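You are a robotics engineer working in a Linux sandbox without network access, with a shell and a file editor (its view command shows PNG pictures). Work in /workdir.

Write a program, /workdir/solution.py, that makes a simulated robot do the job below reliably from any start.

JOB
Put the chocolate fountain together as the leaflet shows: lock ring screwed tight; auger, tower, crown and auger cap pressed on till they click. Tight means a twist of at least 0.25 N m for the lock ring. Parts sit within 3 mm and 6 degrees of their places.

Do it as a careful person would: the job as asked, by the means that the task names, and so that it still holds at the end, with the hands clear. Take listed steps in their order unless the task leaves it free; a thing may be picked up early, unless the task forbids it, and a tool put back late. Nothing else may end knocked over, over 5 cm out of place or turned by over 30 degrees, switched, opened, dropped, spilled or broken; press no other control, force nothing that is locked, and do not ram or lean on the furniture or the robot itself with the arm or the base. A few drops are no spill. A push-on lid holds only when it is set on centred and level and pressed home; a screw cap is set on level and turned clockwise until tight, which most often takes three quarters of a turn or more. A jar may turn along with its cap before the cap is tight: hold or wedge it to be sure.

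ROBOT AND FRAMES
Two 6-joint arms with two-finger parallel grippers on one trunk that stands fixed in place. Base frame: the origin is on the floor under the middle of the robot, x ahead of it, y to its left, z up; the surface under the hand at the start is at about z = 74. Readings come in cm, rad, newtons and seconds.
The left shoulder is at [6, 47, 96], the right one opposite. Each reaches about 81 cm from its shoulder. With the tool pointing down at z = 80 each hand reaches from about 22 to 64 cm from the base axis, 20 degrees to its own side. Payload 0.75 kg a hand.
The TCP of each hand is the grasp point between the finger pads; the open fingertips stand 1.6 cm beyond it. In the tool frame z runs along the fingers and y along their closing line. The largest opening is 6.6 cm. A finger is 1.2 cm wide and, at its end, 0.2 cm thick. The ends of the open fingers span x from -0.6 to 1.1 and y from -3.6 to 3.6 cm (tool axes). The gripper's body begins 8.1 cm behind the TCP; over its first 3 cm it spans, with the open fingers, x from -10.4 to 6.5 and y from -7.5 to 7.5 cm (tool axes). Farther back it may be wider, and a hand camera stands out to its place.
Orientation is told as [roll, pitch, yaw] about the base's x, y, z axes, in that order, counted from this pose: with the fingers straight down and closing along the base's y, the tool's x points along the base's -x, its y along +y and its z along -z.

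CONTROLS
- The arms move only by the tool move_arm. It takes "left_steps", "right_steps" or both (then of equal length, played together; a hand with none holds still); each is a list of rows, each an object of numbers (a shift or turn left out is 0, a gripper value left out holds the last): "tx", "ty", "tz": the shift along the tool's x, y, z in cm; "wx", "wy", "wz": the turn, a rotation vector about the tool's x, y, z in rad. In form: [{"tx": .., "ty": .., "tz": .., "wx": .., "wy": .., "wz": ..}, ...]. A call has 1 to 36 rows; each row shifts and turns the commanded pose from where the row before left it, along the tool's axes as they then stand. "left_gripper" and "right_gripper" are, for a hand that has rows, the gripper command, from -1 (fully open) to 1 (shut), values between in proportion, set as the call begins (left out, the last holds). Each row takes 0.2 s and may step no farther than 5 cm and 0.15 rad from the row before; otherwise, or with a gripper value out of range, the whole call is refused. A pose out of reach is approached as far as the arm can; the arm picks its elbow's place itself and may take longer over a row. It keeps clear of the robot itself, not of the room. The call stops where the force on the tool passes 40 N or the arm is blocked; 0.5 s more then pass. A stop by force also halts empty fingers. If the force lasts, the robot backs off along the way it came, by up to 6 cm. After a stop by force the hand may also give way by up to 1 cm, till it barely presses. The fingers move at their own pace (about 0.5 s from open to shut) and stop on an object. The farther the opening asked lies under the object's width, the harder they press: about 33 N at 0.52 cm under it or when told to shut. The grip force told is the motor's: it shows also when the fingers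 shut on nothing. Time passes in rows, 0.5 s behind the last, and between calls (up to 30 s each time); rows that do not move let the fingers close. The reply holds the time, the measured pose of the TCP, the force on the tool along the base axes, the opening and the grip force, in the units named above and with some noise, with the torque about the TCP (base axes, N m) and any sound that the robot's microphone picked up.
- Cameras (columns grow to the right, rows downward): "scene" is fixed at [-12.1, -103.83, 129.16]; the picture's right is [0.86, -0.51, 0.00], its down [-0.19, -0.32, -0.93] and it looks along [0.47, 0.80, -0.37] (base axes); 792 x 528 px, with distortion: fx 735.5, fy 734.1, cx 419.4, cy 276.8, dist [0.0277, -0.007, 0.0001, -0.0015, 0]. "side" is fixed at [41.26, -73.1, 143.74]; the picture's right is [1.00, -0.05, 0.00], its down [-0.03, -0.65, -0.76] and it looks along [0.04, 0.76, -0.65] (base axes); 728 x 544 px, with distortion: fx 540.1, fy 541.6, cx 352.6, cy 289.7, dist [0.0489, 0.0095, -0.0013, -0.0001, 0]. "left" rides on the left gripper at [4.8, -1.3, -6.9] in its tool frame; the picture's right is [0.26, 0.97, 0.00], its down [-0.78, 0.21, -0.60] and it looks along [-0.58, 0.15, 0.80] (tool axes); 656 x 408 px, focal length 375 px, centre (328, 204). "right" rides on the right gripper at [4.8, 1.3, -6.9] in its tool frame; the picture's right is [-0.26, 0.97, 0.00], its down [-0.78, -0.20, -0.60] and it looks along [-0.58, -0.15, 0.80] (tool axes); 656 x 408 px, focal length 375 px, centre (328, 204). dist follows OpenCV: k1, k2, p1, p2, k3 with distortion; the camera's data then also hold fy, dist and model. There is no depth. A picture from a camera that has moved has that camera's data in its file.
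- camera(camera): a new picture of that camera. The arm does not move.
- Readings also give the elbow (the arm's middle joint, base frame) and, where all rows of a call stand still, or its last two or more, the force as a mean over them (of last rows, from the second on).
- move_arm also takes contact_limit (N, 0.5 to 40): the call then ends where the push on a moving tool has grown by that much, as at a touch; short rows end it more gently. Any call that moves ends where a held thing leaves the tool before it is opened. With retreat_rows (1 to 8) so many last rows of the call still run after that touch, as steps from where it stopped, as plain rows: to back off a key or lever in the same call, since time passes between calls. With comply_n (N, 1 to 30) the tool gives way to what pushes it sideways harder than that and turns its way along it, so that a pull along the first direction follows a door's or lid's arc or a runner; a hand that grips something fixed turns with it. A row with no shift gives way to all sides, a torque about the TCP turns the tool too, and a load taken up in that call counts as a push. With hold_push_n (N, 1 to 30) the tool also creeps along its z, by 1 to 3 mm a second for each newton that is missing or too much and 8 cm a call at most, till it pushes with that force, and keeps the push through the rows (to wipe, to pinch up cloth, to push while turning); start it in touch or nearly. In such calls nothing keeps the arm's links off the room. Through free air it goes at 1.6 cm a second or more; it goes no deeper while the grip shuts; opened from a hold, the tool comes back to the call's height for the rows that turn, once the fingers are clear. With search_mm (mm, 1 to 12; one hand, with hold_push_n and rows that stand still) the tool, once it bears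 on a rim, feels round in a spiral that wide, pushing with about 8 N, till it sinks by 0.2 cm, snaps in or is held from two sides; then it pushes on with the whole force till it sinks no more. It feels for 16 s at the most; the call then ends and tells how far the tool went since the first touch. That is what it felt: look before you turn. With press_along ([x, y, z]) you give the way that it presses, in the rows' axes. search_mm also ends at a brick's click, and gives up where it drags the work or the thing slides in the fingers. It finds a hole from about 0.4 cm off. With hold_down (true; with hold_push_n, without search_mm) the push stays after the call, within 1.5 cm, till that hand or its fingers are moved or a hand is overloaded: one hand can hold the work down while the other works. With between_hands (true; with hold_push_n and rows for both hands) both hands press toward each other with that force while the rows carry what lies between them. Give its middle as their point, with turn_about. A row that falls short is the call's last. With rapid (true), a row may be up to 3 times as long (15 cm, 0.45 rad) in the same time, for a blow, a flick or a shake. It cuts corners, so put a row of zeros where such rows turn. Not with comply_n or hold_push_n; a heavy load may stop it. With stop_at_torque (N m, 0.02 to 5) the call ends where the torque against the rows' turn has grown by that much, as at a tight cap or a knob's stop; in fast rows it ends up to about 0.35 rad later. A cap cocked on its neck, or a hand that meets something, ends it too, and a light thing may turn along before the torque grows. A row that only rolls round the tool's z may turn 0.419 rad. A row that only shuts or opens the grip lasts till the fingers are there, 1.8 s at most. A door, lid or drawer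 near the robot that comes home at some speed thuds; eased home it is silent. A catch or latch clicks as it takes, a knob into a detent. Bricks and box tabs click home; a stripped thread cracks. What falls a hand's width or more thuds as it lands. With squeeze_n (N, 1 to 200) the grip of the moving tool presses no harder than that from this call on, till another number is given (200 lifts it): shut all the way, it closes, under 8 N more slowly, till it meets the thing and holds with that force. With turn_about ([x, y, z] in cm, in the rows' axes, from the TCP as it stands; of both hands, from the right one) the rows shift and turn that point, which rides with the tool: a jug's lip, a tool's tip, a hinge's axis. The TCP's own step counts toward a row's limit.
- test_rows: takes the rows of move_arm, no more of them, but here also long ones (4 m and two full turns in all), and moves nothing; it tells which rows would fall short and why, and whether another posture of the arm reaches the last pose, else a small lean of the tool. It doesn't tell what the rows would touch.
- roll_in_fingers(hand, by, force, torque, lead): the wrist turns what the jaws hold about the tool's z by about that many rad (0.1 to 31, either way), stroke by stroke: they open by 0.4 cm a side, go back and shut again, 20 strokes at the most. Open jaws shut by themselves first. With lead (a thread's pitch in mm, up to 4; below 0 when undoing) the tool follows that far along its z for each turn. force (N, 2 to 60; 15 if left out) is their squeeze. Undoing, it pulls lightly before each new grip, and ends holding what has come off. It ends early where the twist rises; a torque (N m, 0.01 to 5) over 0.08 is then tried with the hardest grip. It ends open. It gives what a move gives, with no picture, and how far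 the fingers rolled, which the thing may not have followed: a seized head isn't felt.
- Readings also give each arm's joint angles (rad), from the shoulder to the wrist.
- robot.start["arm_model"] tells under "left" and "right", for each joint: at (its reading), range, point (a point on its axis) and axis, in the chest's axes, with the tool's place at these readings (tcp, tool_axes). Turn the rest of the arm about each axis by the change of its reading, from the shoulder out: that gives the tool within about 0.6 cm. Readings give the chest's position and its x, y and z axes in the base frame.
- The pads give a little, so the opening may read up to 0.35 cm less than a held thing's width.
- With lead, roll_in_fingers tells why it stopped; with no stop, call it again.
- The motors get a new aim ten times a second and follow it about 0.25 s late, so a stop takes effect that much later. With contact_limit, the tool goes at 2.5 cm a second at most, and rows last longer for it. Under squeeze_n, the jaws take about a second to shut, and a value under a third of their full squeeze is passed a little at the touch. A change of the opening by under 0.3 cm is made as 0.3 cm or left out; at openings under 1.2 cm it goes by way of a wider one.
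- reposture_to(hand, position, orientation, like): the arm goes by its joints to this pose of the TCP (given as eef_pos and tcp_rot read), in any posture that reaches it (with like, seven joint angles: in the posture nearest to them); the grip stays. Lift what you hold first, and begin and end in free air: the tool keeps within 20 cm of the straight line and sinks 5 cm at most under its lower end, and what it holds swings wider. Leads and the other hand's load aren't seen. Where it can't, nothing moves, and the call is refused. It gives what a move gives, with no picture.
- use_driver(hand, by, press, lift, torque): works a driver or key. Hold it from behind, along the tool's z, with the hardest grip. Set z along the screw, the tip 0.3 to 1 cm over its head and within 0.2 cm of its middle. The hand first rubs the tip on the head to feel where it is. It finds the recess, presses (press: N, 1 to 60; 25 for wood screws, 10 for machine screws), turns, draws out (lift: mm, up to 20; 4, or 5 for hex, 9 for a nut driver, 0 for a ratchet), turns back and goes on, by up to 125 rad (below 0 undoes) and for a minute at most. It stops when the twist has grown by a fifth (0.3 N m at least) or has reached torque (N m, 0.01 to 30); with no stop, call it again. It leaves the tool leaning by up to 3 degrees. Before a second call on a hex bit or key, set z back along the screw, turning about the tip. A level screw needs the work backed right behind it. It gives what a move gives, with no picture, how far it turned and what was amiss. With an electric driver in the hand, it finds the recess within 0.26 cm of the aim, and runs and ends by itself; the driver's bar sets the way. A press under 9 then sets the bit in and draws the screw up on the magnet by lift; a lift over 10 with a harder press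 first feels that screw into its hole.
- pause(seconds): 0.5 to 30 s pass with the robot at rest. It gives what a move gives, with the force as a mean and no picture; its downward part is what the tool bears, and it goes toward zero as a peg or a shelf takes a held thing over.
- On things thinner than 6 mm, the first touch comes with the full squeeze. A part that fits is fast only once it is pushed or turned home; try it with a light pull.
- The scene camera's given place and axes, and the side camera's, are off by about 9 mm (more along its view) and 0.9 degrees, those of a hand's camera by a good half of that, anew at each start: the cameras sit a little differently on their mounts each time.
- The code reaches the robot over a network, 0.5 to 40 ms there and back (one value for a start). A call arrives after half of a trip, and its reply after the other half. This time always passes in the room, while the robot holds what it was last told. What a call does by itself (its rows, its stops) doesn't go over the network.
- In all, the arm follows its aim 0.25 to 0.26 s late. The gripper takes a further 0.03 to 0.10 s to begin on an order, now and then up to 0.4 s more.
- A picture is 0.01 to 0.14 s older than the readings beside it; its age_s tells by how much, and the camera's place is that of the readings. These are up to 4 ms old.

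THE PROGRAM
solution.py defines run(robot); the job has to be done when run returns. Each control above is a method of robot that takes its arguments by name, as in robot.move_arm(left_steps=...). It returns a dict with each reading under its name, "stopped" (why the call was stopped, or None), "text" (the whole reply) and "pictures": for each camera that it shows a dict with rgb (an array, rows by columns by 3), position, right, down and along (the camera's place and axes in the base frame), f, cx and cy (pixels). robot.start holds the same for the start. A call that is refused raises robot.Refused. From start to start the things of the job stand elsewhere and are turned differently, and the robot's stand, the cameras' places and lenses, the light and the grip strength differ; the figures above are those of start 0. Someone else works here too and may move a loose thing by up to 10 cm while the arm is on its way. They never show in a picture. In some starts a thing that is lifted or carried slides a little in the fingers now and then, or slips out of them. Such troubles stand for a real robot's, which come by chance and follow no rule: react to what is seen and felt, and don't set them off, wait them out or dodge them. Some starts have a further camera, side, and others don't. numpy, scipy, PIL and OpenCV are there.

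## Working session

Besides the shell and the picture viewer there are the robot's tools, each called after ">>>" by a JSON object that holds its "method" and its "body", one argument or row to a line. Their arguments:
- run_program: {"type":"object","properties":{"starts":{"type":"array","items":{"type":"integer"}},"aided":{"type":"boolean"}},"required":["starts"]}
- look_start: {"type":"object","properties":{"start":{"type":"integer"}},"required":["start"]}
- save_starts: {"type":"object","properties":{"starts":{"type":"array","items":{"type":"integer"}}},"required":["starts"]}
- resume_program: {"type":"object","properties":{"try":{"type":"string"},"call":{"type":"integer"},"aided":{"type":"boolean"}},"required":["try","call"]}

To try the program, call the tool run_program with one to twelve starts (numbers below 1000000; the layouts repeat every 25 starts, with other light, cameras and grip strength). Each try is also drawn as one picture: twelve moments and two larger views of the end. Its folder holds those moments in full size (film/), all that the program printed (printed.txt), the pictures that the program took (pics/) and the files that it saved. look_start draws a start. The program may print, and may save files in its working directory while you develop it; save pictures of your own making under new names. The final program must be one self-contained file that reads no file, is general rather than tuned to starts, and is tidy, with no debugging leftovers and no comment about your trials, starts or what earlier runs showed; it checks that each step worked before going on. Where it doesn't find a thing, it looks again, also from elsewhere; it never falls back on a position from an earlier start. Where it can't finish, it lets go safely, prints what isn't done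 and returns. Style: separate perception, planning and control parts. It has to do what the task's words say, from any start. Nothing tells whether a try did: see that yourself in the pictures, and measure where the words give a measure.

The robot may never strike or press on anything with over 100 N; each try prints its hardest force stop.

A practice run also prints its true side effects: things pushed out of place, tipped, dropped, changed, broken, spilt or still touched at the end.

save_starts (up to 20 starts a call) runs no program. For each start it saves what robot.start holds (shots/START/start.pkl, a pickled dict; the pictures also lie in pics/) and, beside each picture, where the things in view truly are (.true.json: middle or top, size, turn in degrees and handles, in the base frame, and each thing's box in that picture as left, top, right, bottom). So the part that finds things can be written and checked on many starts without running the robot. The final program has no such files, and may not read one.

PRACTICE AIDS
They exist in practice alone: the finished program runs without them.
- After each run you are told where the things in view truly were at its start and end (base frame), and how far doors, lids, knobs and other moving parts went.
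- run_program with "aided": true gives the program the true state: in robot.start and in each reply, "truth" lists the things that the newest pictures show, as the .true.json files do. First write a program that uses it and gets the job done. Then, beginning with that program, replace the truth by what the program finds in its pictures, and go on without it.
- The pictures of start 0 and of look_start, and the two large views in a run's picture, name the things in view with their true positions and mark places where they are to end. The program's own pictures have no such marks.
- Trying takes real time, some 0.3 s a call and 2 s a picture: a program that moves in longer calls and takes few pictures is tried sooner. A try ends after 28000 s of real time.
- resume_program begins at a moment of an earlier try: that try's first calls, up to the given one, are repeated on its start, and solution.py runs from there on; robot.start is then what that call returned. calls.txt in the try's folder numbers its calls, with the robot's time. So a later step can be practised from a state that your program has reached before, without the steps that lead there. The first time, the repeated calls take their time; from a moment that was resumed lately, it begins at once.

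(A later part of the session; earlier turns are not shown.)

```bash
cd /workdir; sed -n 1,420p src/2_perception.py
```

```text
# ======================================================================================
# Perception
# ======================================================================================

def pixels(points):
    """Where points in the camera's frame lie in its picture."""
    return points[..., :2] / np.maximum(points[..., 2:], 0.2) * FOCAL + CENTRE


def pixel_jacobian(points, pivot):
    """How those pixels move when the points are shifted, or turned about a pivot."""
    x, y, z = points.T
    shift = FOCAL * np.stack([np.c_[1 / z, 0 * z, -x / z ** 2], np.c_[0 * z, 1 / z, -y / z ** 2]], 1)
    return np.concatenate([shift, np.cross((points - pivot)[:, None], shift)], 2)


def lookup(image, uv):
    """The image's values at pixels; zero outside of it."""
    u, v = np.round(uv[..., 0]).astype(int), np.round(uv[..., 1]).astype(int)
    inside = (u >= 0) & (v >= 0) & (u < PICTURE[1]) & (v < PICTURE[0])
    return image[np.where(inside, v, 0), np.where(inside, u, 0)] * inside


def blur(image, sigma):
    return cv2.GaussianBlur(image, (0, 0), sigma)


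class Image:
    """A picture's edges and colours."""

    BINS = 8

    def __init__(self, rgb):
        level = np.log(rgb.astype(np.float32) + 25)
        red, green, blue = np.moveaxis(level, 2, 0)
        self.features = np.dstack([blur(level.mean(2), 0.8), 2 * blur(green - red, 1.1),
                                   2 * blur(green - blue, 1.1)])
        gx, gy = (cv2.Sobel(blur(self.features, 0.8), -1, *order) / 8 for order in ((1, 0), (0, 1)))
        xx, xy, yy = (gx * gx).sum(2), (gx * gy).sum(2), (gy * gy).sum(2)
        angles = np.arange(self.BINS, dtype=np.float32) * np.float32(np.pi / self.BINS)
        across = np.sqrt([abs(np.cos(a) ** 2 * xx + np.sin(2 * a) * xy + np.sin(a) ** 2 * yy) for a in angles])
        strength = np.maximum(across - np.roll(across, self.BINS // 2, 0), 0)
        self.edges = np.float16(strength / (strength + 0.025))
        self.colours = self._colours(rgb)

    def _colours(self, rgb):
        light, over_red, over_blue = np.moveaxis(self.features, 2, 0) / np.array([1, 2, 2])[:, None, None]
        greenness, warmth = over_red + over_blue, over_blue - over_red
        green = (greenness > 0.17) & (abs(warmth) < 0.22) & (light > 4.4)
        if green.sum() < 2000:
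            green = light > 4.4
        usual, cast, bright = (np.median(v[green]) if green.any() else 0 for v in (greenness, warmth, light))
        floor = np.where(rgb[..., 1] > 250, 0.07, np.clip(usual - 0.1, 0.11, 0.2))
        table = (greenness > floor) & (abs(warmth - cast) < 0.1) & (light > bright - 0.95)
        table = cv2.morphologyEx(table.astype(np.uint8), cv2.MORPH_OPEN, np.ones((3, 3), np.uint8)) > 0
        warm = warmth - cast > 0.17
        return {"table": table, "steel": ~table & ~warm & (light > bright - 0.9),
                "black": ~warm & (light < bright - 0.45), "red": warm & (over_red < -0.35),
                "maroon": warm & (over_red < -0.05) & (over_blue < 0.25), "gold": warm & (over_blue > 0.17)}

    def edge_score(self, uv, normals):
        """How well sets of points (last but one axis) lie on edges across their normals."""
        bins = np.round(np.arctan2(normals[:, 1], normals[:, 0]) * self.BINS / np.pi).astype(int) % self.BINS
        u = np.clip(uv[..., 0] + 0.5, 0, PICTURE[1] - 1).astype(int)
        v = np.clip(uv[..., 1] + 0.5, 0, PICTURE[0] - 1).astype(int)
        return self.edges[bins, v, u].mean(-1, dtype=np.float32)

    def nearest_edges(self, uv, normals, width):
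        """Offsets along the normals to the likeliest edges, and those edges' strengths."""
        offsets = np.arange(-np.ceil(1.7 * width) - 2, np.ceil(1.7 * width) + 3)
        profile = 0
        for along in (-1.5, 0, 1.5):
            at = np.float32((uv + along * normals[:, ::-1] * [-1, 1])[:, None] + offsets[:, None] * normals[:, None])
            profile += cv2.remap(self.features, at[..., 0], at[..., 1], cv2.INTER_LINEAR,
                                 borderMode=cv2.BORDER_REPLICATE) / 3
        slope = np.linalg.norm(profile[:, 2:] - profile[:, :-2], axis=2)
        before, peak, after, offsets = slope[:, :-2], slope[:, 1:-1], slope[:, 2:], offsets[2:-2]
        score = (np.minimum(peak, 0.15 + 0.1 * peak) * (peak >= before) * (peak >= after)
                 * np.exp(-0.5 * (offsets / width) ** 2))
        best = np.arange(len(uv)), score.argmax(1)
        fine = 0.5 * (before - after)[best] / ((before - 2 * peak + after)[best] - 1e-9)
        return offsets[best[1]] + np.clip(fine, -0.6, 0.6), peak[best] * (score[best] > 0)


@dataclass
class Fit:
    """A model laid on a picture: its pose in the camera's frame and how well that is known."""
    pose: np.ndarray
    information: np.ndarray
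    pull: np.ndarray
    quality: float
    count: int


def fit_edges(trace, start, spread):
    """Moves a model from a start pose, within its spread, onto the edges of pictures.

    trace(pose) gives, for each picture, the model's edge points and tangents in the camera's frame.
    """
    def sample(pose):
        found = []
        for image, points, tangents in trace(pose):
            jacobian = pixel_jacobian(points, pose[:3, 3])
            along = np.einsum("nij,nj->ni", jacobian[..., :3], tangents) + 1e-9
            normals = unit(along[:, ::-1] * [1, -1])
            found.append((image, pixels(points), normals, jacobian, np.einsum("ni,nij->nj", normals, jacobian),
                          np.maximum(1, 0.035 * FOCAL / points[:, 2])))
        return found if sum(len(item[1]) for item in found) >= 16 else None

    def search(found):
        slopes = np.vstack([item[4] for item in found]) @ root
        _, sizes, directions = np.linalg.svd(slopes / np.sqrt(len(slopes)), full_matrices=False)
        step = max(1.8, (np.prod(np.maximum(6 * sizes[:3], 2)) / 12000) ** (1 / 3))
        grid = np.array(list(itertools.product(*(np.arange(-(3 * s // step), 3 * s // step + 1) * step / s
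                                                 for s in sizes[:3] + 1e-9))))
        changes = np.float32(grid @ directions[:3] @ root.T)
        score = -0.004 * (grid ** 2).sum(1)
        for image, uv, normals, jacobian, _, _ in found:
            few = slice(None, None, len(uv) // 90 + 1)
            moves = (changes @ np.float32(jacobian[few]).reshape(-1, 6).T).reshape(len(grid), -1, 2)
            score += image.edge_score(np.float32(uv[few]) + moves, normals[few]) * len(uv) / len(slopes)
        return changes[score.argmax()].astype(float)

    root = np.linalg.cholesky(spread + 1e-12 * np.eye(6))
    stiffness, change = np.linalg.inv(root @ root.T), np.zeros(6)
    for width in (None, 3, 2, 1.5, 1.2):
        pose = nudged(start, change)
        found = sample(pose)
        if found is None:
            return None
        if width is None:
            change = search(found)
            continue
        slopes, slack = (np.concatenate([item[k] for item in found]) for k in (4, 5))
        offsets, strengths = np.hstack([image.nearest_edges(uv, normals, width * np.sqrt(np.median(slack)))
                                        for image, uv, normals, *_ in found])
        trust = np.minimum(strengths / 0.1, 1) * (strengths > 0.03) * min(2, 160 / len(slopes))
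        step = np.zeros(6)
        for _ in range(4):
            weights = trust / (1 + ((slopes @ step - offsets) / (0.4 * width * slack)) ** 2)
            information, pull = slopes.T @ (slopes * weights[:, None]), slopes.T @ (weights * offsets)
            step = np.linalg.solve(information + stiffness, pull - stiffness @ change)
        change = change + step
    matched = (abs(slopes @ step - offsets) < slack) & (strengths > 0.04)
    return Fit(nudged(start, change), information, pull - information @ step, matched.mean(), len(slopes))


def fit_part(shape, trace, start, spread):
    """Like fit_edges, for a part whose turn about its own axis is unknown and of no interest."""
    if len(shape.PHASES) == 1:
        return fit_edges(trace, start, spread)
    spin = np.r_[0, 0, 0, start[:3, 2]]
    fits = [fit_edges(trace, start @ frame(axes=rotation(phase * Z)), spread + 0.3 ** 2 * np.outer(spin, spin))
            for phase in shape.PHASES]
    fit = max(filter(None, fits), key=lambda fit: fit.quality, default=None)
    if fit:
        spin = np.r_[0, 0, 0, fit.pose[:3, 2]]
        forget = np.eye(6) - np.outer(fit.information @ spin, spin) / (spin @ fit.information @ spin + 1e-6)
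        fit.information, fit.pull = forget @ fit.information, forget @ fit.pull
    return fit


def measure_mount(hand, shots):
    """The hand camera's pose in the tool's frame, from the fingers in (image, opening) pairs."""
    def trace(tool):
        for image, width in shots:
            points, tangents = [], []
            for side, (a, b) in itertools.product((1, -1), FINGER_EDGES):
                a, b = (end * [1, side, 1] + side * Y * width / 2 for end in (a, b))
                along = np.linspace(0.12, 0.88, 8) if norm(b - a) < 2 else np.linspace(0.04, 0.96, 22)
                points.append(a + along[:, None] * (b - a))
                tangents.append(np.tile(unit(b - a), (len(along), 1)))
            points, tangents = apply(tool, np.vstack(points)), np.vstack(tangents) @ tool[:3, :3].T
            inside = (abs(pixels(points) - CENTRE) < CENTRE - 4).all(1)
            yield image, points[inside], tangents[inside]

    nominal = inverse(nominal_mount(hand))
    lever = np.block([[np.eye(3), -skew(nominal[:3, 3])], [np.zeros((3, 3)), np.eye(3)]])
    spread = lever @ np.diag([0.4, 0.4, 0.7, 0.007, 0.007, 0.007]) ** 2 @ lever.T
    starts = [shifted(nominal, [0, 0, depth]) for depth in (0, -1, 1, -2, 2)]
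    best = max(filter(None, (fit_edges(trace, start, spread) for start in starts)), key=lambda fit: fit.quality)
    return inverse(best.pose), best.quality


class Model:
    """Kalman filter over the errors of both arms and the poses of the parts.

    An arm's errors are its joints' offsets, its foot's shift and tilt, an offset of the tool and
    some play that changes as it moves. A part rides on the table (None), on a hand or on the base.
    """

    ARM = np.r_[[0.03] * 6, [0.35] * 3, [0.005] * 2, [0.1] * 3, [0.003] * 3, [0.04] * 3, [0.0015] * 3]

    def __init__(self, chains):
        self.chains = chains
        self.mounts = {hand: nominal_mount(hand) for hand in HANDS}
        self.slots = {hand: np.arange(23) + 23 * i for i, hand in enumerate(HANDS)}
        self.slots.update({name: np.arange(6) + 46 + 6 * i for i, name in enumerate(SHAPES)})
        self.state = np.zeros(46 + 6 * len(SHAPES))
        self.covariance = np.zeros((len(self.state),) * 2)
        self.parents, self.anchors, self.joints = {}, {}, {}
        for hand in HANDS:
            self.reset(hand, np.diag(self.ARM ** 2))

    def reset(self, name, covariance):
        slot = self.slots[name]
        self.covariance[slot], self.covariance[:, slot] = 0, 0
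        self.loosen(name, covariance)

    def loosen(self, name, covariance):
        self.covariance[np.ix_(self.slots[name], self.slots[name])] += covariance

    def moved_to(self, joints):
        """Takes note of new joint readings; what was known of the play fades with the way gone."""
        for hand, q in joints.items():
            kept = np.exp(-norm(q - self.joints.get(hand, q)) / 0.3)
            play = self.slots[hand][17:]
            self.state[play] *= kept
            self.covariance[play] *= kept
            self.covariance[:, play] *= kept
            self.loosen(hand, np.diag((1 - kept ** 2) * (self.ARM * np.r_[[0.01] * 17, [1] * 6]) ** 2))
        self.joints = dict(joints)

    def _errors(self, hand):
        e, shoulder = self.state[self.slots[hand]], self.chains[hand].shoulder
        foot = nudged(frame(shoulder), np.r_[e[6:11], 0]) @ frame(-shoulder)
        return e[:6], foot, nudged(frame(), e[11:17] + e[17:])

    def arm(self, hand, q):
        """The tool's true pose and the joints' places at joint readings q."""
        offsets, foot, tool = self._errors(hand)
        pose, places, _ = self.chains[hand].forward(q + offsets)
        return foot @ pose @ tool, apply(foot, places)

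    def tool(self, hand):
        return self.arm(hand, self.joints[hand])[0]

    def camera(self, hand):
        return self.tool(hand) @ self.mounts[hand]

    def postures(self, hand, pose):
        """The joint readings within the limits at which the tool truly has a pose."""
        offsets, foot, tool = self._errors(hand)
        found = [q - offsets for q in self.chains[hand].solutions(inverse(foot) @ pose @ inverse(tool))]
        return [q for q in found if (q > Chain.LOW + 0.03).all() and (q < Chain.HIGH - 0.03).all()]

    def miss(self, hand, q, rider, goal):
        """How far a frame that rides on the tool is from a goal, and how the joints move it, in the goal's axes."""
        pose, back = self.arm(hand, q)[0] @ rider, np.kron(np.eye(2), goal[:3, :3].T)
        slopes = self.chains[hand].jacobian(q + self.state[self.slots[hand][:6]], pose[:3, 3])
        return back @ difference(goal, pose), back @ slopes

    def reach(self, hand, q, rider, goal, roll=None):
        """Joint readings near q that put the rider, or else the tool itself, on the goal; None if there are none.

        With the wrist nearly straight, small turns would swing the forearm's roll wildly. So the tool's axes
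        give way a little, and a part, being round, gives way about its own axis.
        """
        weights = 1 / np.array([0.01] * 3 + ([0.04] * 3 if rider is None else [0.001, 0.001, 0.06]))
        roll, firmness = (q[3], 6) if roll is None else (roll, 2)
        for attempt in range(14):
            error, slopes = self.miss(hand, q, frame() if rider is None else rider, goal)
            if attempt > 5:
                roll, firmness = q[3], 100
            step = np.linalg.lstsq(np.vstack([slopes * weights[:, None], firmness * np.eye(6)[3]]),
                                   np.r_[error * weights, firmness * (roll - q[3])], rcond=None)[0]
            q = q + step * min(1.0, 0.4 / (norm(step) + 1e-9))
            if norm(step) < 0.004:
                within = (q > Chain.LOW + 0.03).all() and (q < Chain.HIGH - 0.03).all()
                return q if within and norm(error[:3]) < 0.4 and norm(error[3:5]) < 0.1 else None
        return None

    def line(self, hand, q, rider, goal, pace):
        """Joint readings that take the rider, or else the tool, straight to the goal in steps of a pace, or None."""
        def pose(q):
            return self.arm(hand, q)[0] @ (frame() if rider is None else rider)

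        start, path = pose(q), [q]
        change = difference(goal, start)
        count = int(max(norm(change[:3]), 20 * norm(change[3:])) / pace) + 1
        for k in range(1, count + 1):
            waypoint = upright_on(nudged(start, change * k / count), nudged(pose(path[-1]), change / count))
            path.append(self.reach(hand, path[-1], rider, waypoint))
            if path[-1] is None:
                return None
        return path[1:]

    def _frame_of(self, parent):
        return frame() if parent is None else self.tool(parent) if parent in HANDS else self.pose(parent)

    def local(self, name):
        return nudged(self.anchors[name], self.state[self.slots[name]])

    def pose(self, name):
        return self._frame_of(self.parents[name]) @ self.local(name)

    def place(self, name, parent, pose, covariance):
        self.parents[name], self.anchors[name] = parent, inverse(self._frame_of(parent)) @ pose
        self.state[self.slots[name]] = 0
        self.reset(name, covariance)

    def held(self, hand):
        return next((name for name, parent in self.parents.items() if parent == hand), None)

    def _twists(self, name):
        """How a hand or a part moves with the state, as twists about the base frame's origin."""
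        def about(origin, axes):
            return np.block([[axes, skew(origin) @ axes], [np.zeros((3, 3)), axes]])

        twists = np.zeros((6, len(self.state)))
        if name in HANDS:
            chain, tool = self.chains[name], self.tool(name)
            q = self.joints[name] + self.state[self.slots[name][:6]]
            at_tool = about(tool[:3, 3], tool[:3, :3])
            twists[:, self.slots[name]] = np.hstack([chain.jacobian(q, np.zeros(3)),
                                                     about(chain.shoulder, np.eye(3))[:, :5], at_tool, at_tool])
        elif name is not None:
            twists += self._twists(self.parents[name])
            twists[:, self.slots[name]] = about(self.pose(name)[:3, 3], self._frame_of(self.parents[name])[:3, :3])
        return twists

    def sight(self, hand, name):
        """A part's pose in a hand camera's frame, and its derivative by the state."""
        camera, pose = self.camera(hand), self.pose(name)
        back = camera[:3, :3].T
        convert = np.block([[back, -back @ skew(pose[:3, 3])], [np.zeros((3, 3)), back]])
        return inverse(camera) @ pose, convert @ (self._twists(name) - self._twists(hand))

    def absorb(self, hand, name, fit, disturbance):
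        """Takes a fit in. If it shows that the part was disturbed, first widens the part's spread."""
        ray, depth = unit(fit.pose[:3, 3]), norm(fit.pose[:3, 3])
        floor = np.diag([0.008] * 3 + [0.002] * 3) ** 2
        floor[:3, :3] += np.outer(ray, ray) * (0.002 * depth) ** 2
        soften = np.linalg.inv(np.eye(6) + fit.information @ floor)
        information, pull = soften @ fit.information, soften @ fit.pull

        def linearise():
            pose, slopes = self.sight(hand, name)
            return np.r_[pose[:3, 3] - fit.pose[:3, 3], skew(fit.pose[:3, 2]) @ pose[:3, 2]], slopes

        def surprise(spread):
            blend, force = np.eye(6) + information @ spread, pull - information @ error
            return np.linalg.slogdet(blend)[1] - force @ spread @ np.linalg.solve(blend, force)

        error, slopes = linearise()
        spread, own = slopes @ self.covariance @ slopes.T, slopes[:, self.slots[name]]
        disturbed = surprise(spread) > surprise(spread + own @ disturbance @ own.T) + 8
        if disturbed:
            self.loosen(name, disturbance)
        before = self.state.copy()
        for _ in range(3):
            error, slopes = linearise()
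            gain = self.covariance @ slopes.T
            gain = gain @ np.linalg.inv(np.eye(6) + information @ slopes @ gain)
            self.state = before + gain @ (pull - information @ (error - slopes @ (self.state - before)))
        self.covariance -= gain @ information @ slopes @ self.covariance
        self.covariance = (self.covariance + self.covariance.T) / 2
        return disturbed


class Terrain:
    """Upper bounds on the height of whatever else stands about, carved out by sights of bare table."""

    CORNER, CELLS, LEVELS = np.array([-10.0, -80.0, TABLE]), (105, 160), 50
    DECK_EDGE, DECK_HEIGHT, NEAR_EDGE = 21.5, 9.5, 28

    def __init__(self):
        self.cells = np.moveaxis(np.indices(self.CELLS), 0, 2) + self.CORNER[:2]
        self.heights = np.full(self.CELLS, float(self.LEVELS))
        x, y = np.moveaxis(self.cells, 2, 0)
        self.heights[(x < self.NEAR_EDGE) & (abs(y) < 61)] = 0
        self.deck = (x < self.DECK_EDGE) * self.DECK_HEIGHT
        self.field = None

    def carve(self, camera, bare):
        bare = cv2.erode(bare.astype(np.uint8), np.ones((3, 3), np.uint8)) > 0
        for level in (0, 1, 2, 3, 4, 6, 8, 10, 13, 16, 20, 24):
            higher = self.heights > level
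            points = apply(inverse(camera), np.c_[self.cells[higher], np.full(higher.sum(), TABLE + level)])
            free = lookup(bare, pixels(points)) & (points[:, 2] > 1)
            self.heights[higher] = np.where(free, level, self.heights[higher])
        self.field = None

    def clear_around(self, points):
        near = cKDTree(points[:, :2]).query(self.cells, distance_upper_bound=3)[0] < 3
        self.heights[near], self.field = 0, None

    def distance(self, points):
        if self.field is None:
            heights = self.heights.copy()
            for i in range(1, len(heights)):  # the leaflet leans away from the robot
                heights[i] = np.minimum(heights[i], heights[i - 1] + 2.5)
            heights = np.maximum(grey_opening(grey_closing(heights, 4), 3), self.deck)
            self.field = distance_transform_edt(np.arange(1, self.LEVELS + 1) > heights[..., None])
        index = np.clip(np.round(points - self.CORNER), 0, np.array(self.field.shape) - 1).astype(int)
        return self.field[tuple(index.T)]


@dataclass
class View:
    """A hand camera's picture with the readings that go with it."""
    hand: str
    image: Image
    joints: dict
    widths: dict


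def spread_of(shift, turn):
    return np.diag(np.r_[np.broadcast_to(shift, 3), np.broadcast_to(turn, 3)] ** 2.0)


def spacing_for(name, pose):
    """How far apart to sample a part's edges at a pose in the camera's frame."""
    return max(norm(apply(pose, SHAPES[name].middle)), 6) * (3 + SHAPES[name].radius / 2) / FOCAL


def resting_poses(name, toppled):
    """The ways in which a part may lie on the table, at the table's origin."""
    shape = SHAPES[name]
```

```bash
cd /workdir; sed -n 420,680p src/2_perception.py
```

```text
    shape = SHAPES[name]
    lying = {"tower": (96 * DEG, 2.2), "auger": (np.pi / 2, 0.95)}.get(name, (np.pi / 2, shape.radius))
    standing = [frame(Z * TABLE)]
    turned_over = [frame(Z * (TABLE + shape.height), DOWNWARD)]
    on_side = [frame(Z * (TABLE + lying[1]), rotation(yaw * Z) @ rotation(lying[0] * Y)) @ frame(-shape.middle)
               for yaw in np.arange(0, 360, 10 if shape.height > 10 else 30) * DEG]
    if shape.height > 10 and name != "base":
        return on_side + standing * (name == "tower" and toppled)
    if toppled and name in ("auger cap", "crown"):
        return standing + turned_over + on_side
    return standing


class Scene:
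    """Keeps the model and the terrain up to date from pictures."""

    GOOD = 0.55

    def __init__(self, chains):
        self.model, self.terrain = Model(chains), Terrain()
        self.doubtful = set()

    def robot_solids(self, hand, width):
        tool, places = self.model.arm(hand, self.model.joints[hand])
        forearm = frame(places[4], rotation_onto(Z, unit(places[2] - places[4])))
        return ([apply(tool, solid) for solid in fingers(width) + GRIPPER]
                + [apply(forearm, slab((-3.2, 3.2), (-3.2, 3.2), (-2, 32)))])

    def unblocked(self, view):
        """The pixels that neither hand covers."""
        into_camera = inverse(self.model.camera(view.hand))
        own = [apply(self.model.tool(view.hand), solid) for solid in fingers(view.widths[view.hand])]
        mask = np.zeros(PICTURE, np.uint8)
        for solid in own + self.robot_solids(OTHER[view.hand], view.widths[OTHER[view.hand]]):
            near, far = apply(into_camera, solid)
            points = np.vstack([near + u * (far - near) for u in np.linspace(0, 1, 21)])
            uv = np.clip(pixels(points[points[:, 2] > 0.8]), -5000, 5000)
            if len(uv) > 2:
                cv2.fillConvexPoly(mask, cv2.convexHull(np.round(uv).astype(np.int32)), 1)
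        mask[:2], mask[-2:], mask[:, :2], mask[:, -2:] = 1, 1, 1, 1
        return cv2.dilate(mask, np.ones((9, 9), np.uint8)) == 0

    def tracer(self, view, name, free):
        """A function that gives a part's visible edges at a pose in the camera's frame."""
        shape, into_camera = SHAPES[name], inverse(self.model.camera(view.hand))
        others = [(SHAPES[other], into_camera @ self.model.pose(other))
                  for other in self.model.parents if other != name and other not in self.doubtful]
        squash, holder = np.eye(4), self.model.parents.get(name)
        if name == "sealing ring" and holder in HANDS:
            across = self.model.local(name)[1, :3]
            squash[:3, :3] -= max(0.0, 0.98 - view.widths[holder] / (2 * shape.radius)) * np.outer(across, across)

        def trace(pose):
            pose = pose @ squash
            eye = np.linalg.inv(pose)[:3, 3]
            points, tangents = shape.contour(eye, spacing_for(name, pose))
            inside = apply(pose, points)
            keep = lookup(free, pixels(inside)) & (inside[:, 2] > 1)
            keep[keep] = ~shape.hides(points[keep], eye, 0.15)
            rays = unit(inside)
            for other, place in others:
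                near = keep & (np.linalg.norm(rays @ skew(apply(place, other.middle)), axis=1) < other.size)
                if near.any():
                    back = inverse(place)
                    keep[near] = ~other.hides(apply(back, inside[near]), back[:3, 3], 0.05)
            yield view.image, inside[keep], tangents[keep] @ pose[:3, :3].T
        return trace

    def outlook(self, hand, q, widths, names):
        """The shares of some parts' edges that a hand's camera would see at joint readings q."""
        joints = self.model.joints
        self.model.joints = {**joints, hand: q}
        view = View(hand, None, self.model.joints, widths)
        free, shares = self.unblocked(view), []
        for name in names:
            pose = inverse(self.model.camera(hand)) @ self.model.pose(name)
            whole = len(SHAPES[name].contour(inverse(pose)[:3, 3], spacing_for(name, pose))[0])
            shares.append(len(next(self.tracer(view, name, free)(pose))[1]) / whole)
        self.model.joints = joints
        return np.array(shares)

    def disturbance(self, name):
        """How a part may have moved unnoticed, in its parent's frame."""
        parent, local = self.model.parents[name], self.model.local(name)
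        if parent in HANDS:
            return self.about_grip(local, spread_of((0.4, 0.05, 0.4), (0.03, 0.12, 0.03)))
        if parent == "base":
            return spread_of((0.1, 0.1, 0.4), 0.04)
        return spread_of((0.4, 0.4, 0.01), (0.01, 0.01, 0.06) if abs(local[2, 2]) < 0.5 else
                         0.03 if name == "auger" else 0.002)

    @staticmethod
    def about_grip(local, spread):
        """A spread of shifts and turns about the fingertips, as one about the held part's origin."""
        lever = np.eye(6)
        lever[:3, 3:] = -skew(local[:3, 3] - Z)
        return lever @ spread @ lever.T

    def coloured(self, view, name, pose, free):
        """The shares of a part's unblocked pixels that are not table, and that have its colour."""
        uv = pixels(apply(pose, SHAPES[name].inside))
        uv = uv[lookup(free, uv)]
        if len(uv) < 4:
            return 1.0, 1.0
        colours = view.image.colours
        return 1 - lookup(colours["table"], uv).mean(), lookup(colours[SHAPES[name].colour], uv).mean()

    def track(self, view, name, free):
        """Fits a part where it is expected. Tells whether it is there, or None if it is out of sight."""
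        model = self.model
        pose, slopes = model.sight(view.hand, name)
        own, disturbance = slopes[:, model.slots[name]], self.disturbance(name)
        spread = slopes @ model.covariance @ slopes.T
        trace = self.tracer(view, name, free)
        if len(next(trace(pose))[1]) < 24:
            return None
        fits = [fit_part(SHAPES[name], trace, pose, spread + share * own @ disturbance @ own.T) for share in (0.02, 1)]
        fits = [fit for fit in fits if fit and fit.count >= 24]
        if not fits:
            return None
        fit = fits[-1] if fits[-1].quality > fits[0].quality + 0.08 else fits[0]
        self.report(view, name, fit)
        if fit.quality < self.GOOD or self.coloured(view, name, fit.pose, free)[0] < 0.5:
            return False
        model.absorb(view.hand, name, fit, disturbance)
        return True

    def report(self, view, name, fit):
        pass

    def candidates(self, view, name, free, toppled):
        """The resting poses at which a part would best fill a patch of its colour on bare table."""
        shape, colours, model = SHAPES[name], view.image.colours, self.model
        camera = model.camera(view.hand)
        into_camera = inverse(camera)
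        step = 0.4 if shape.size < 3.2 else 0.6
        spots = np.mgrid[24:85:step, -62:64:step, 0:1].reshape(3, -1).T
        spots = spots[np.linalg.norm(spots[:, :2] - camera[:2, 3], axis=1) < 1.5 * (camera[2, 3] - TABLE) + 5]
        known = np.zeros(PICTURE, np.uint8)
        for other in model.parents.keys() - self.doubtful - {name}:
            rim = apply(into_camera @ model.pose(other), SHAPES[other].hull)
            if rim[:, 2].min() > 1:
                cv2.fillConvexPoly(known, cv2.convexHull(np.round(pixels(rim)).astype(np.int32)), 1)
        free = free & (known == 0)
        tinted = cv2.dilate(np.uint8(colours[shape.colour] & free), np.ones((7, 7), np.uint8)) > 0
        moves, directions = np.float32(spots @ camera[:3, :3]), np.float32(circles([(1, 0)], 16)[:, :2])
        found = []
        for rest in resting_poses(name, toppled):
            inside, hull = (np.float32(apply(into_camera @ rest, points)) for points in (shape.inside, shape.hull))
            likely = np.flatnonzero(lookup(tinted, pixels(inside[::27] + moves[:, None])).any(1))
            few = pixels(inside[::7] + moves[likely, None])
            likely = likely[(lookup(tinted, few).mean(1) > 0.3) & (lookup(colours["table"], few).mean(1) < 0.55)]
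            rim = np.float32(pixels(hull + moves[likely, None]))
            rim = np.take_along_axis(rim, (rim @ directions.T).argmax(1)[..., None], 1) + 4 * directions
            seen = lookup(free, rim)
            bare = (seen & lookup(colours["table"], rim)).sum(1) / (seen.sum(1) + 0.3 * (~seen).sum(1))
            likely, bare = likely[bare > 0.5], bare[bare > 0.5]
            uv = pixels(inside + moves[likely, None])
            seen = lookup(free, uv)
            filled = (seen & ~lookup(colours["table"], uv)).sum(1) / (seen.sum(1) + 0.2 * (~seen).sum(1))
            score = filled * bare * (lookup(colours[shape.colour], uv).sum(1) > 0.25 * seen.sum(1))
            found += [(score[i], shifted(rest, spots[likely[i]])) for i in np.argsort(-score)[:60] if score[i] > 0.4]
        best = []
        for score, pose in sorted(found, key=lambda item: -item[0]):
            if len(best) < 6 and all(np.abs(apply(pose, shape.hull[:1] * Z) - apply(other, shape.hull[:1] * Z)).max() > 1.5
                                     or pose[:3, 2] @ other[:3, 2] < 0.9 for _, other in best):
                best.append((score, pose))
        return best

    def spot(self, view, name, free, toppled=False):
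        """A part's best fit anywhere on the table in a picture: (merit, resting pose, fit) or None."""
        camera, standing_auger = self.model.camera(view.hand), name == "auger" and not toppled
        turn = np.kron(np.eye(2), camera[:3, :3].T)
        found = []
        for score, pose in self.candidates(view, "block" if standing_auger else name, free, toppled):
            pose = shifted(pose, Z * 0.5 * standing_auger)
            spread = spread_of(0.6, (0.03, 0.03, 0.1 if abs(pose[2, 2]) < 0.5 else 0.03))
            trace = self.tracer(view, name, free)
            fit = fit_part(SHAPES[name], trace, inverse(camera) @ pose, turn @ spread @ turn.T)
            if fit and fit.count >= 22:
                whole = len(SHAPES[name].contour(inverse(fit.pose)[:3, 3], spacing_for(name, fit.pose))[0])
                if fit.quality > 0.65 and fit.count > (0.15 if standing_auger else 0.4) * whole:
                    found.append((fit.quality * score * min(1.0, 1.5 * fit.count / whole), pose, fit))
        return max(found, key=lambda item: item[0], default=None)

    def adopt(self, view, name, pose, fit):
        """Enters a spotted part into the model."""
        spread = (spread_of((5, 5, 0.3), (0.02, 0.02, 0.3)) if abs(pose[2, 2]) < 0.5 else
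                  spread_of((5, 5, 0.02), 0.012 if name == "auger" else 0.001))
        self.model.place(name, None, pose, spread)
        self.model.absorb(view.hand, name, fit, np.zeros((6, 6)))
        self.doubtful.discard(name)
        self.move_block_along(name)

    def move_block_along(self, name):
        model = self.model
        if name == "auger" and model.parents[name] is None and model.pose(name)[2, 2] > 0.9:
            model.place("block", None, frame([*model.pose(name)[:2, 3], TABLE]), np.zeros((6, 6)))

    def study(self, view, names=None):
        """Updates the model from a picture. Tells for the parts in sight whether they are there."""
        model = self.model
        model.moved_to(view.joints)
        free, verdicts = self.unblocked(view), {}
        for name in SHAPES:
            if name in model.parents and name != "block" and (names is None or name in names):
                verdict = self.track(view, name, free)
                if verdict is not None:
                    verdicts[name] = verdict
                if verdict:
                    self.doubtful.discard(name)
                    self.move_block_along(name)
        return verdicts

    def search(self, views, name, toppled=False):
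        """Looks for a part in all of some pictures, and enters its best sighting into the model."""
        sightings = []
        for view in views:
            self.model.moved_to(view.joints)
            found = self.spot(view, name, self.unblocked(view), toppled)
            if found:
                sightings.append((*found, view))
        if not sightings:
            return False
        merit, pose, fit, view = max(sightings, key=lambda item: item[0])
        self.model.moved_to(view.joints)
        self.report(view, name + " spotted %.2f" % merit, fit)
        self.adopt(view, name, pose, fit)
        return True

    def take_stock(self, views):
        """Finds the parts in overview pictures, and calibrates the arms on them."""
        model = self.model
        for name in SHAPES:
            if name not in model.parents and name != "block" and self.search(views, name):
                for view in views:
                    self.study(view, [name])
        for hand in HANDS:
            model.reset(hand, np.diag(model.ARM ** 2))
        for name in model.parents:
            lying = abs(model.pose(name)[2, 2]) < 0.5
            model.reset(name, spread_of((2, 2, 0.3), 0.05) if lying else
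                        spread_of((2, 2, 0.01), 0.012 if name == "auger" else 0.001))
        votes = [self.study(view) for view in views]
        for name in model.parents.keys() - {"block"}:
            if sum(vote.get(name) is True for vote in votes) <= sum(vote.get(name) is False for vote in votes) / 2:
                self.doubtful.add(name)
        for view in views:
            self.carve(view)
        for name in model.parents:
            self.terrain.clear_around(apply(model.pose(name), SHAPES[name].inside))

    def carve(self, view):
        self.model.moved_to(view.joints)
        self.terrain.carve(self.model.camera(view.hand), view.image.colours["table"] & self.unblocked(view))
```

```bash
cd /workdir; cat src/3_planning.py
```

```text
# ======================================================================================
# Planning
# ======================================================================================

@dataclass(frozen=True)
class Hold:
    """Where the pads take a part: how high, how far beside its axis, how wide it is there, and how deep."""
    height: float
    width: float
    depth: float
    aside: float = 0.0

    def tool(self, tilt):
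        """The tool's pose in the part's frame."""
        return frame([0, self.aside, self.height], leaning(0, tilt)) @ frame([-0.32, 0, self.depth - FINGERTIP])

    @property
    def opening(self):
        return min(self.width + 2.0, OPENING)


@dataclass(frozen=True)
class Step:
    """A step of the leaflet. Gates are the tight spots on the way down, as (part, height on it, play)."""
    name: str
    finish: str
    gates: tuple
    host: str
    seat: float
    holds: tuple
    tilts: tuple
    shut: float = 0.0


STEPS = [
    Step("basin", "rest", (("base", 8.72, 0.12),), "base", 6.17,
         (Hold(3.4, 0.27, 0.6, 8.665), Hold(3.4, 0.27, 0.6, -8.665)), (0, 10, 20, 30)),
    Step("sealing ring", "rest", (("base", 8.72, 0.14),), "base", 6.58,
         (Hold(0.5, 4.4, 0.35),), (0, 8, 16, 24, 30), shut=3.85),
    Step("lock ring", "screw", (("base", 8.72, 0.1),), "base", 7.38,
         (Hold(0.9, 4.92, 0.5),), (0, 8, 16, 24, 30, 35)),
    Step("auger", "click", (("base", 10.0, 0.15),), "base", 8.6,
         (Hold(15.5, 0.76, 0.6),), (15, 30, 45, 60, 75)),
    Step("tower", "click", (("auger", 14.3, 0.18), ("base", 10.0, 0.12)), "base", 8.72,
         (Hold(5.9, 4.16, 1.1), Hold(9.1, 3.52, 1.1)), (45, 55, 65, 75, 90, 105, -60, -75, -90)),
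    Step("large tier", "rest", (("tower", 5.41, 0.06),), "tower", 1.93,
         (Hold(3.1, 5.02, 0.5),), (45, 50, 55, 60)),
    Step("medium tier", "rest", (("tower", 9.1, 0.06),), "tower", 5.81,
         (Hold(2.7, 4.38, 0.5),), (35, 40, 45, 50, 55)),
    Step("small tier", "rest", (("tower", 12.13, 0.05),), "tower", 9.47,
         (Hold(2.33, 3.72, 0.5),), (20, 30, 40, 45, 50)),
    Step("crown", "click", (("tower", 13.48, 0.07),), "tower", 12.54,
         (Hold(2.15, 5.36, 0.7),), (10, 20, 30, 40, 45, 50)),
    Step("auger cap", "click", (("auger", 16.6, 0.06),), "auger", 15.3,
         (Hold(1.15, 2.42, 0.55),), (10, 20, 30, 40, 45)),
]

OVERVIEWS = {"left": [(30, 44, -35, -28), (50, 44, 25, -18), (50, 34, -15, -8), (54, 34, -45, 2),
                      (42, 24, -65, -18), (26, 34, -65, -8), (30, 34, -60, -28)],
             "right": [(30, -39, -10, -18), (50, -49, 25, -18), (46, -29, -5, -18), (46, -19, 65, 2),
                       (26, -9, 30, -8), (30, -19, 80, -8), (30, -24, 15, -18)]}
HOME = {"left": (28, 40, -30, -15), "right": (28, -40, 30, -15)}
STANDOFF, LIFT, HEADROOM = 6.0, 5.0, 3.0


@dataclass
class Transfer:
    """How a hand takes a part and brings it over the fountain."""
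    cost: float
    hand: str
    hold: Hold
    tilt: float
    spin: float
    approach: np.ndarray
    arrival: np.ndarray


def spun(pose, angle):
    return pose @ frame(axes=rotation(angle * Z))


def backed(tool, distance):
    return shifted(tool, -distance * tool[:3, 2])


class Room:
    """What one arm has to keep clear of."""

    FOREARM, THICKNESS = np.linspace(0, 1, 9)[:, None], 3.8

    def __init__(self, scene, hand, others=(), without=()):
        """others are the postures that the other arm is reckoned with."""
        model = scene.model
        self.model, self.terrain, self.hand = model, scene.terrain, hand
        self.parts = {name: inverse(model.pose(name)) for name, parent in model.parents.items()
                      if parent not in HANDS and name not in without}
        clouds, load = [], model.held(OTHER[hand])
        for q in others:
            tool, forearm = self.limbs(OTHER[hand], q)
            clouds += [apply(tool, GRIPPER_POINTS), apply(tool, self.fingers(OPENING))]
            clouds += [forearm + 0.7 * self.THICKNESS * way for way in np.vstack([np.eye(3), -np.eye(3)])]
            if load:
                clouds.append(apply(tool @ model.local(load), SHAPES[load].surface))
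        self.other = cKDTree(np.vstack(clouds)) if clouds else None

    @staticmethod
    def fingers(width):
        return np.vstack([FINGER_POINTS * [1, side, 1] + side * Y * width / 2 for side in (1, -1)])

    def limbs(self, hand, q):
        tool, places = self.model.arm(hand, q)
        return tool, places[4] + self.FOREARM * (places[2] - places[4])

    def distance(self, points, but=(), table=True):
        least = self.terrain.distance(points).min()
        if table:
            least = min(least, points[:, 2].min() - TABLE)
        for name, back in self.parts.items():
            if name not in but:
                least = min(least, SHAPES[name].distance(apply(back, points)).min())
        if self.other:
            least = min(least, self.other.query(points, distance_upper_bound=9)[0].min() - 1.5)
        return least

    def body(self, q):
        """How far the gripper's body and the forearm are from anything."""
        tool, forearm = self.limbs(self.hand, q)
        return min(self.distance(apply(tool, GRIPPER_POINTS)), self.distance(forearm) - self.THICKNESS)

    def clearance(self, q, width):
        """How far the arm, its fingers and what they hold are from anything."""
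        points, load = self.fingers(width), self.model.held(self.hand)
        if load:
            points = np.vstack([points, apply(self.model.local(load), SHAPES[load].surface)])
        return min(self.body(q), self.distance(apply(self.model.arm(self.hand, q)[0], points)))


class Planner:
    """Chooses postures and paths from what the scene holds."""

    def __init__(self, scene):
        self.scene, self.model = scene, scene.model

    def overhead(self, hand, spot):
        x, y, azimuth, tilt = spot
        return self.posture(hand, frame(), frame([x, y, TABLE + 32], leaning(azimuth * DEG, tilt * DEG)))

    def posture(self, hand, rider, goal):
        """A posture with little roll of the forearm that puts the rider on the goal, or None."""
        options = self.model.postures(hand, goal @ inverse(rider))
        if not options:
            return None
        q = min(options, key=lambda q: abs(q[3]))
        return q if abs(q[4]) > 25 * DEG else self.model.reach(hand, q, rider, goal, roll=0.0)

    @staticmethod
    def strain(q):
        """A cost for postures that are stretched out or near the joints' limits."""
        spare = np.minimum(q - Chain.LOW, Chain.HIGH - q)
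        return (max(0.0, 50 * DEG - q[2]) / (20 * DEG)) ** 2 + (np.maximum(0, 1 - spare / (12 * DEG)) ** 2).sum() * 2

    @staticmethod
    def tightness(clearance, least, ample):
        return np.inf if clearance < least else 3 * max(0.0, (ample - clearance) / (ample - least)) ** 2

    def top(self, name):
        """The height above the base's foot that a part has to clear."""
        return max(self.model.pose(other)[2, 3] - TABLE + SHAPES[other].height
                   for other, parent in self.model.parents.items()
                   if other != name and "base" in (other, parent))

    def picks(self, step, hand, hold, tilt, room):
        """The ways to take a part where it is, as (cost, spin about its axis, approach posture)."""
        pose, grasp = self.model.pose(step.name), hold.tool(tilt)
        spins = np.arange(24) * 15 * DEG
        if abs(pose[2, 2]) < 0.5:
            spins = np.arctan2(pose[2, 1], pose[2, 0]) + np.array([0, np.pi])
        for spin in spins:
            goal = spun(pose, spin)
            q = self.posture(hand, inverse(grasp), goal)
            if q is None:
                continue
            tool = self.model.arm(hand, q)[0]
            away = self.model.line(hand, q, None, backed(tool, STANDOFF), STANDOFF)
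            lifted = self.model.line(hand, q, None, shifted(tool, Z * LIFT), LIFT)
            if away and lifted:
                tips = min(room.distance(apply(backed(tool, back), room.fingers(hold.opening)), [step.name], False)
                           for back in (0, STANDOFF / 2))
                cost = (self.strain(q) + self.strain(away[-1]) + self.tightness(tips, 0.2, 1.5)
                        + self.tightness(min(room.body(q), room.body(away[-1]) - 1), 0.3, 2.5))
                yield cost + 0.1 * q[3] ** 2 + 0.05 * q[5] ** 2, spin, away[-1]

    def arrivals(self, step, hand, rider, opening, room):
        """The ways to lower a part that rides on the tool into its seat, as (cost, posture over the fountain)."""
        base = self.model.pose("base")
        seat = frame([*base[:2, 3], self.model.pose(step.host)[2, 3] + step.seat])
        entry = frame([*base[:2, 3], TABLE + self.top(step.name) + HEADROOM])
        for spin in self.model.chains[hand].azimuth(base[:3, 3]) + np.arange(-18, 18) * 10 * DEG:
            q = self.posture(hand, rider, spun(seat, spin))
            if q is None:
                continue
            tool = self.model.arm(hand, q)[0]
            up = self.model.line(hand, q, rider, shifted(tool @ rider, entry[:3, 3] - seat[:3, 3]), 7)
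            away = self.model.line(hand, q, None, backed(tool, STANDOFF), STANDOFF)
            if up and away:
                twist = np.cross(tool[:3, 2], Z) @ self.model.chains[hand].forward(q)[2][3]
                tips = room.distance(apply(tool, room.fingers(opening)), ["basin"])
                yield (max(self.strain(q), self.strain(up[-1])) + self.tightness(tips, 0.0, 0.3)
                       + self.tightness(min(room.body(p) for p in [q] + up), 0.3, 2.0)
                       + (12 if step.finish == "click" else 3) * twist ** 2 + 0.05 * q[5] ** 2), up[-1]

    def transfers(self, step):
        """The ways to take a part from where it is to its seat, the best first."""
        found = []
        for hand in HANDS:
            room, free = Room(self.scene, hand), Room(self.scene, hand, without=[step.name])
            for hold, tilt in itertools.product(step.holds, np.radians(step.tilts)):
                pick = min(self.picks(step, hand, hold, tilt, room), key=lambda item: item[0], default=(np.inf,))
                if pick[0] < np.inf:
                    cost, arrival = min(self.arrivals(step, hand, inverse(hold.tool(tilt)), hold.opening, free),
                                        key=lambda item: item[0], default=(np.inf, None))
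                    found.append(Transfer(pick[0] + cost, hand, hold, tilt, *pick[1:], arrival))
        return sorted((way for way in found if way.cost < np.inf), key=lambda way: way.cost)

    def arc(self, hand, q, rider, goal, way, room):
        """Postures that turn the rider about the goal's axis, one way, as far as the arm comfortably can."""
        path = [q]
        for angle in np.arange(1, 30) * 7 * DEG:
            q = self.model.reach(hand, q, rider, spun(goal, way * angle))
            if (q is None or abs(q - path[-1]).max() > 20 * DEG or room.body(q) < min(0.6, room.body(path[-1]) - 0.05)
                    or self.strain(q) > max(1.0, self.strain(path[-1]))
                    or self.model.reach(hand, q, None, backed(self.model.arm(hand, q)[0], STANDOFF)) is None):
                break
            path.append(q)
        return path[1:]

    def viewpoints(self, hand, target, distance, elevations, room):
        """Postures from which a hand's camera has a point between its fingers, as (cost, posture, bearing)."""
        found, radial = [], self.model.chains[hand].azimuth(target)
        for turn, elevation, farther in itertools.product(range(-90, 91, 15), elevations, (0, 6)):
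            seen = np.array([4.8, 0, -6.9]) + (distance + farther) * np.array([-np.sin(28 * DEG), 0, np.cos(28 * DEG)])
            axes = leaning(radial + turn * DEG, (62 - elevation) * DEG)
            q = self.posture(hand, frame(seen), frame(target, axes))
            if q is not None:
                cost = (self.strain(q) + self.tightness(room.clearance(q, OPENING), 2.5, 4.5) / 3
                        + 0.05 * farther + 0.1 * (turn * DEG) ** 2 + 0.05 * q[3] ** 2)
                found.append((cost, q, radial + turn * DEG))
        return sorted((item for item in found if item[0] < np.inf), key=lambda item: item[0])

    def route(self, hand, start, goal, width, room):
        """The postures to swing through on the shortest clear way from start to goal, or None."""
        def travel(a, b):
            return float(abs(a - b) @ [60, 60, 45, 15, 25, 10])

        def is_clear(a, b):
            for u in np.linspace(0, 1, int(travel(a, b) / 2.5) + 2)[1:-1]:
                q = a + u * (b - a)
                if room.clearance(q, width) < min(2.5, *(gap + 0.05 * travel(q, end) for end, gap in ends)):
                    return False
            return True

        ends = [(q, room.clearance(q, width) - 0.3) for q in (start, goal)]
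        nodes = [start, goal, self.overhead(hand, HOME[hand])]
        for q in (start, goal):
            tool = self.model.arm(hand, q)[0]
            inward = unit((self.model.chains[hand].shoulder - tool[:3, 3]) * [1, 1, 0])
            for up, back in ((6, 0), (14, 0), (24, 0), (4, 8), (12, 12), (24, 12), (32, 20)):
                nodes.append(self.model.reach(hand, q, None, shifted(tool, up * Z + back * inward)))
        nodes += [np.r_[a[:3], b[3:]] for a, b in itertools.product(nodes[3:], (start, goal)) if a is not None]
        nodes = nodes[:2] + [q for q in nodes[2:] if q is not None and room.clearance(q, width) > 2.5]
        queue, reached = [(0.0, 0.0, (0,))], set()
        while queue:
            _, gone, path = heapq.heappop(queue)
            if path[-1] in reached or (len(path) > 1 and not is_clear(nodes[path[-2]], nodes[path[-1]])):
                continue
            if path[-1] == 1:
                return [nodes[i] for i in path[1:]]
            reached.add(path[-1])
            for i in set(range(len(nodes))) - reached:
                further = gone + travel(nodes[path[-1]], nodes[i]) + 10
                heapq.heappush(queue, (further + travel(nodes[i], goal), further, path + (i,)))
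        return None
```

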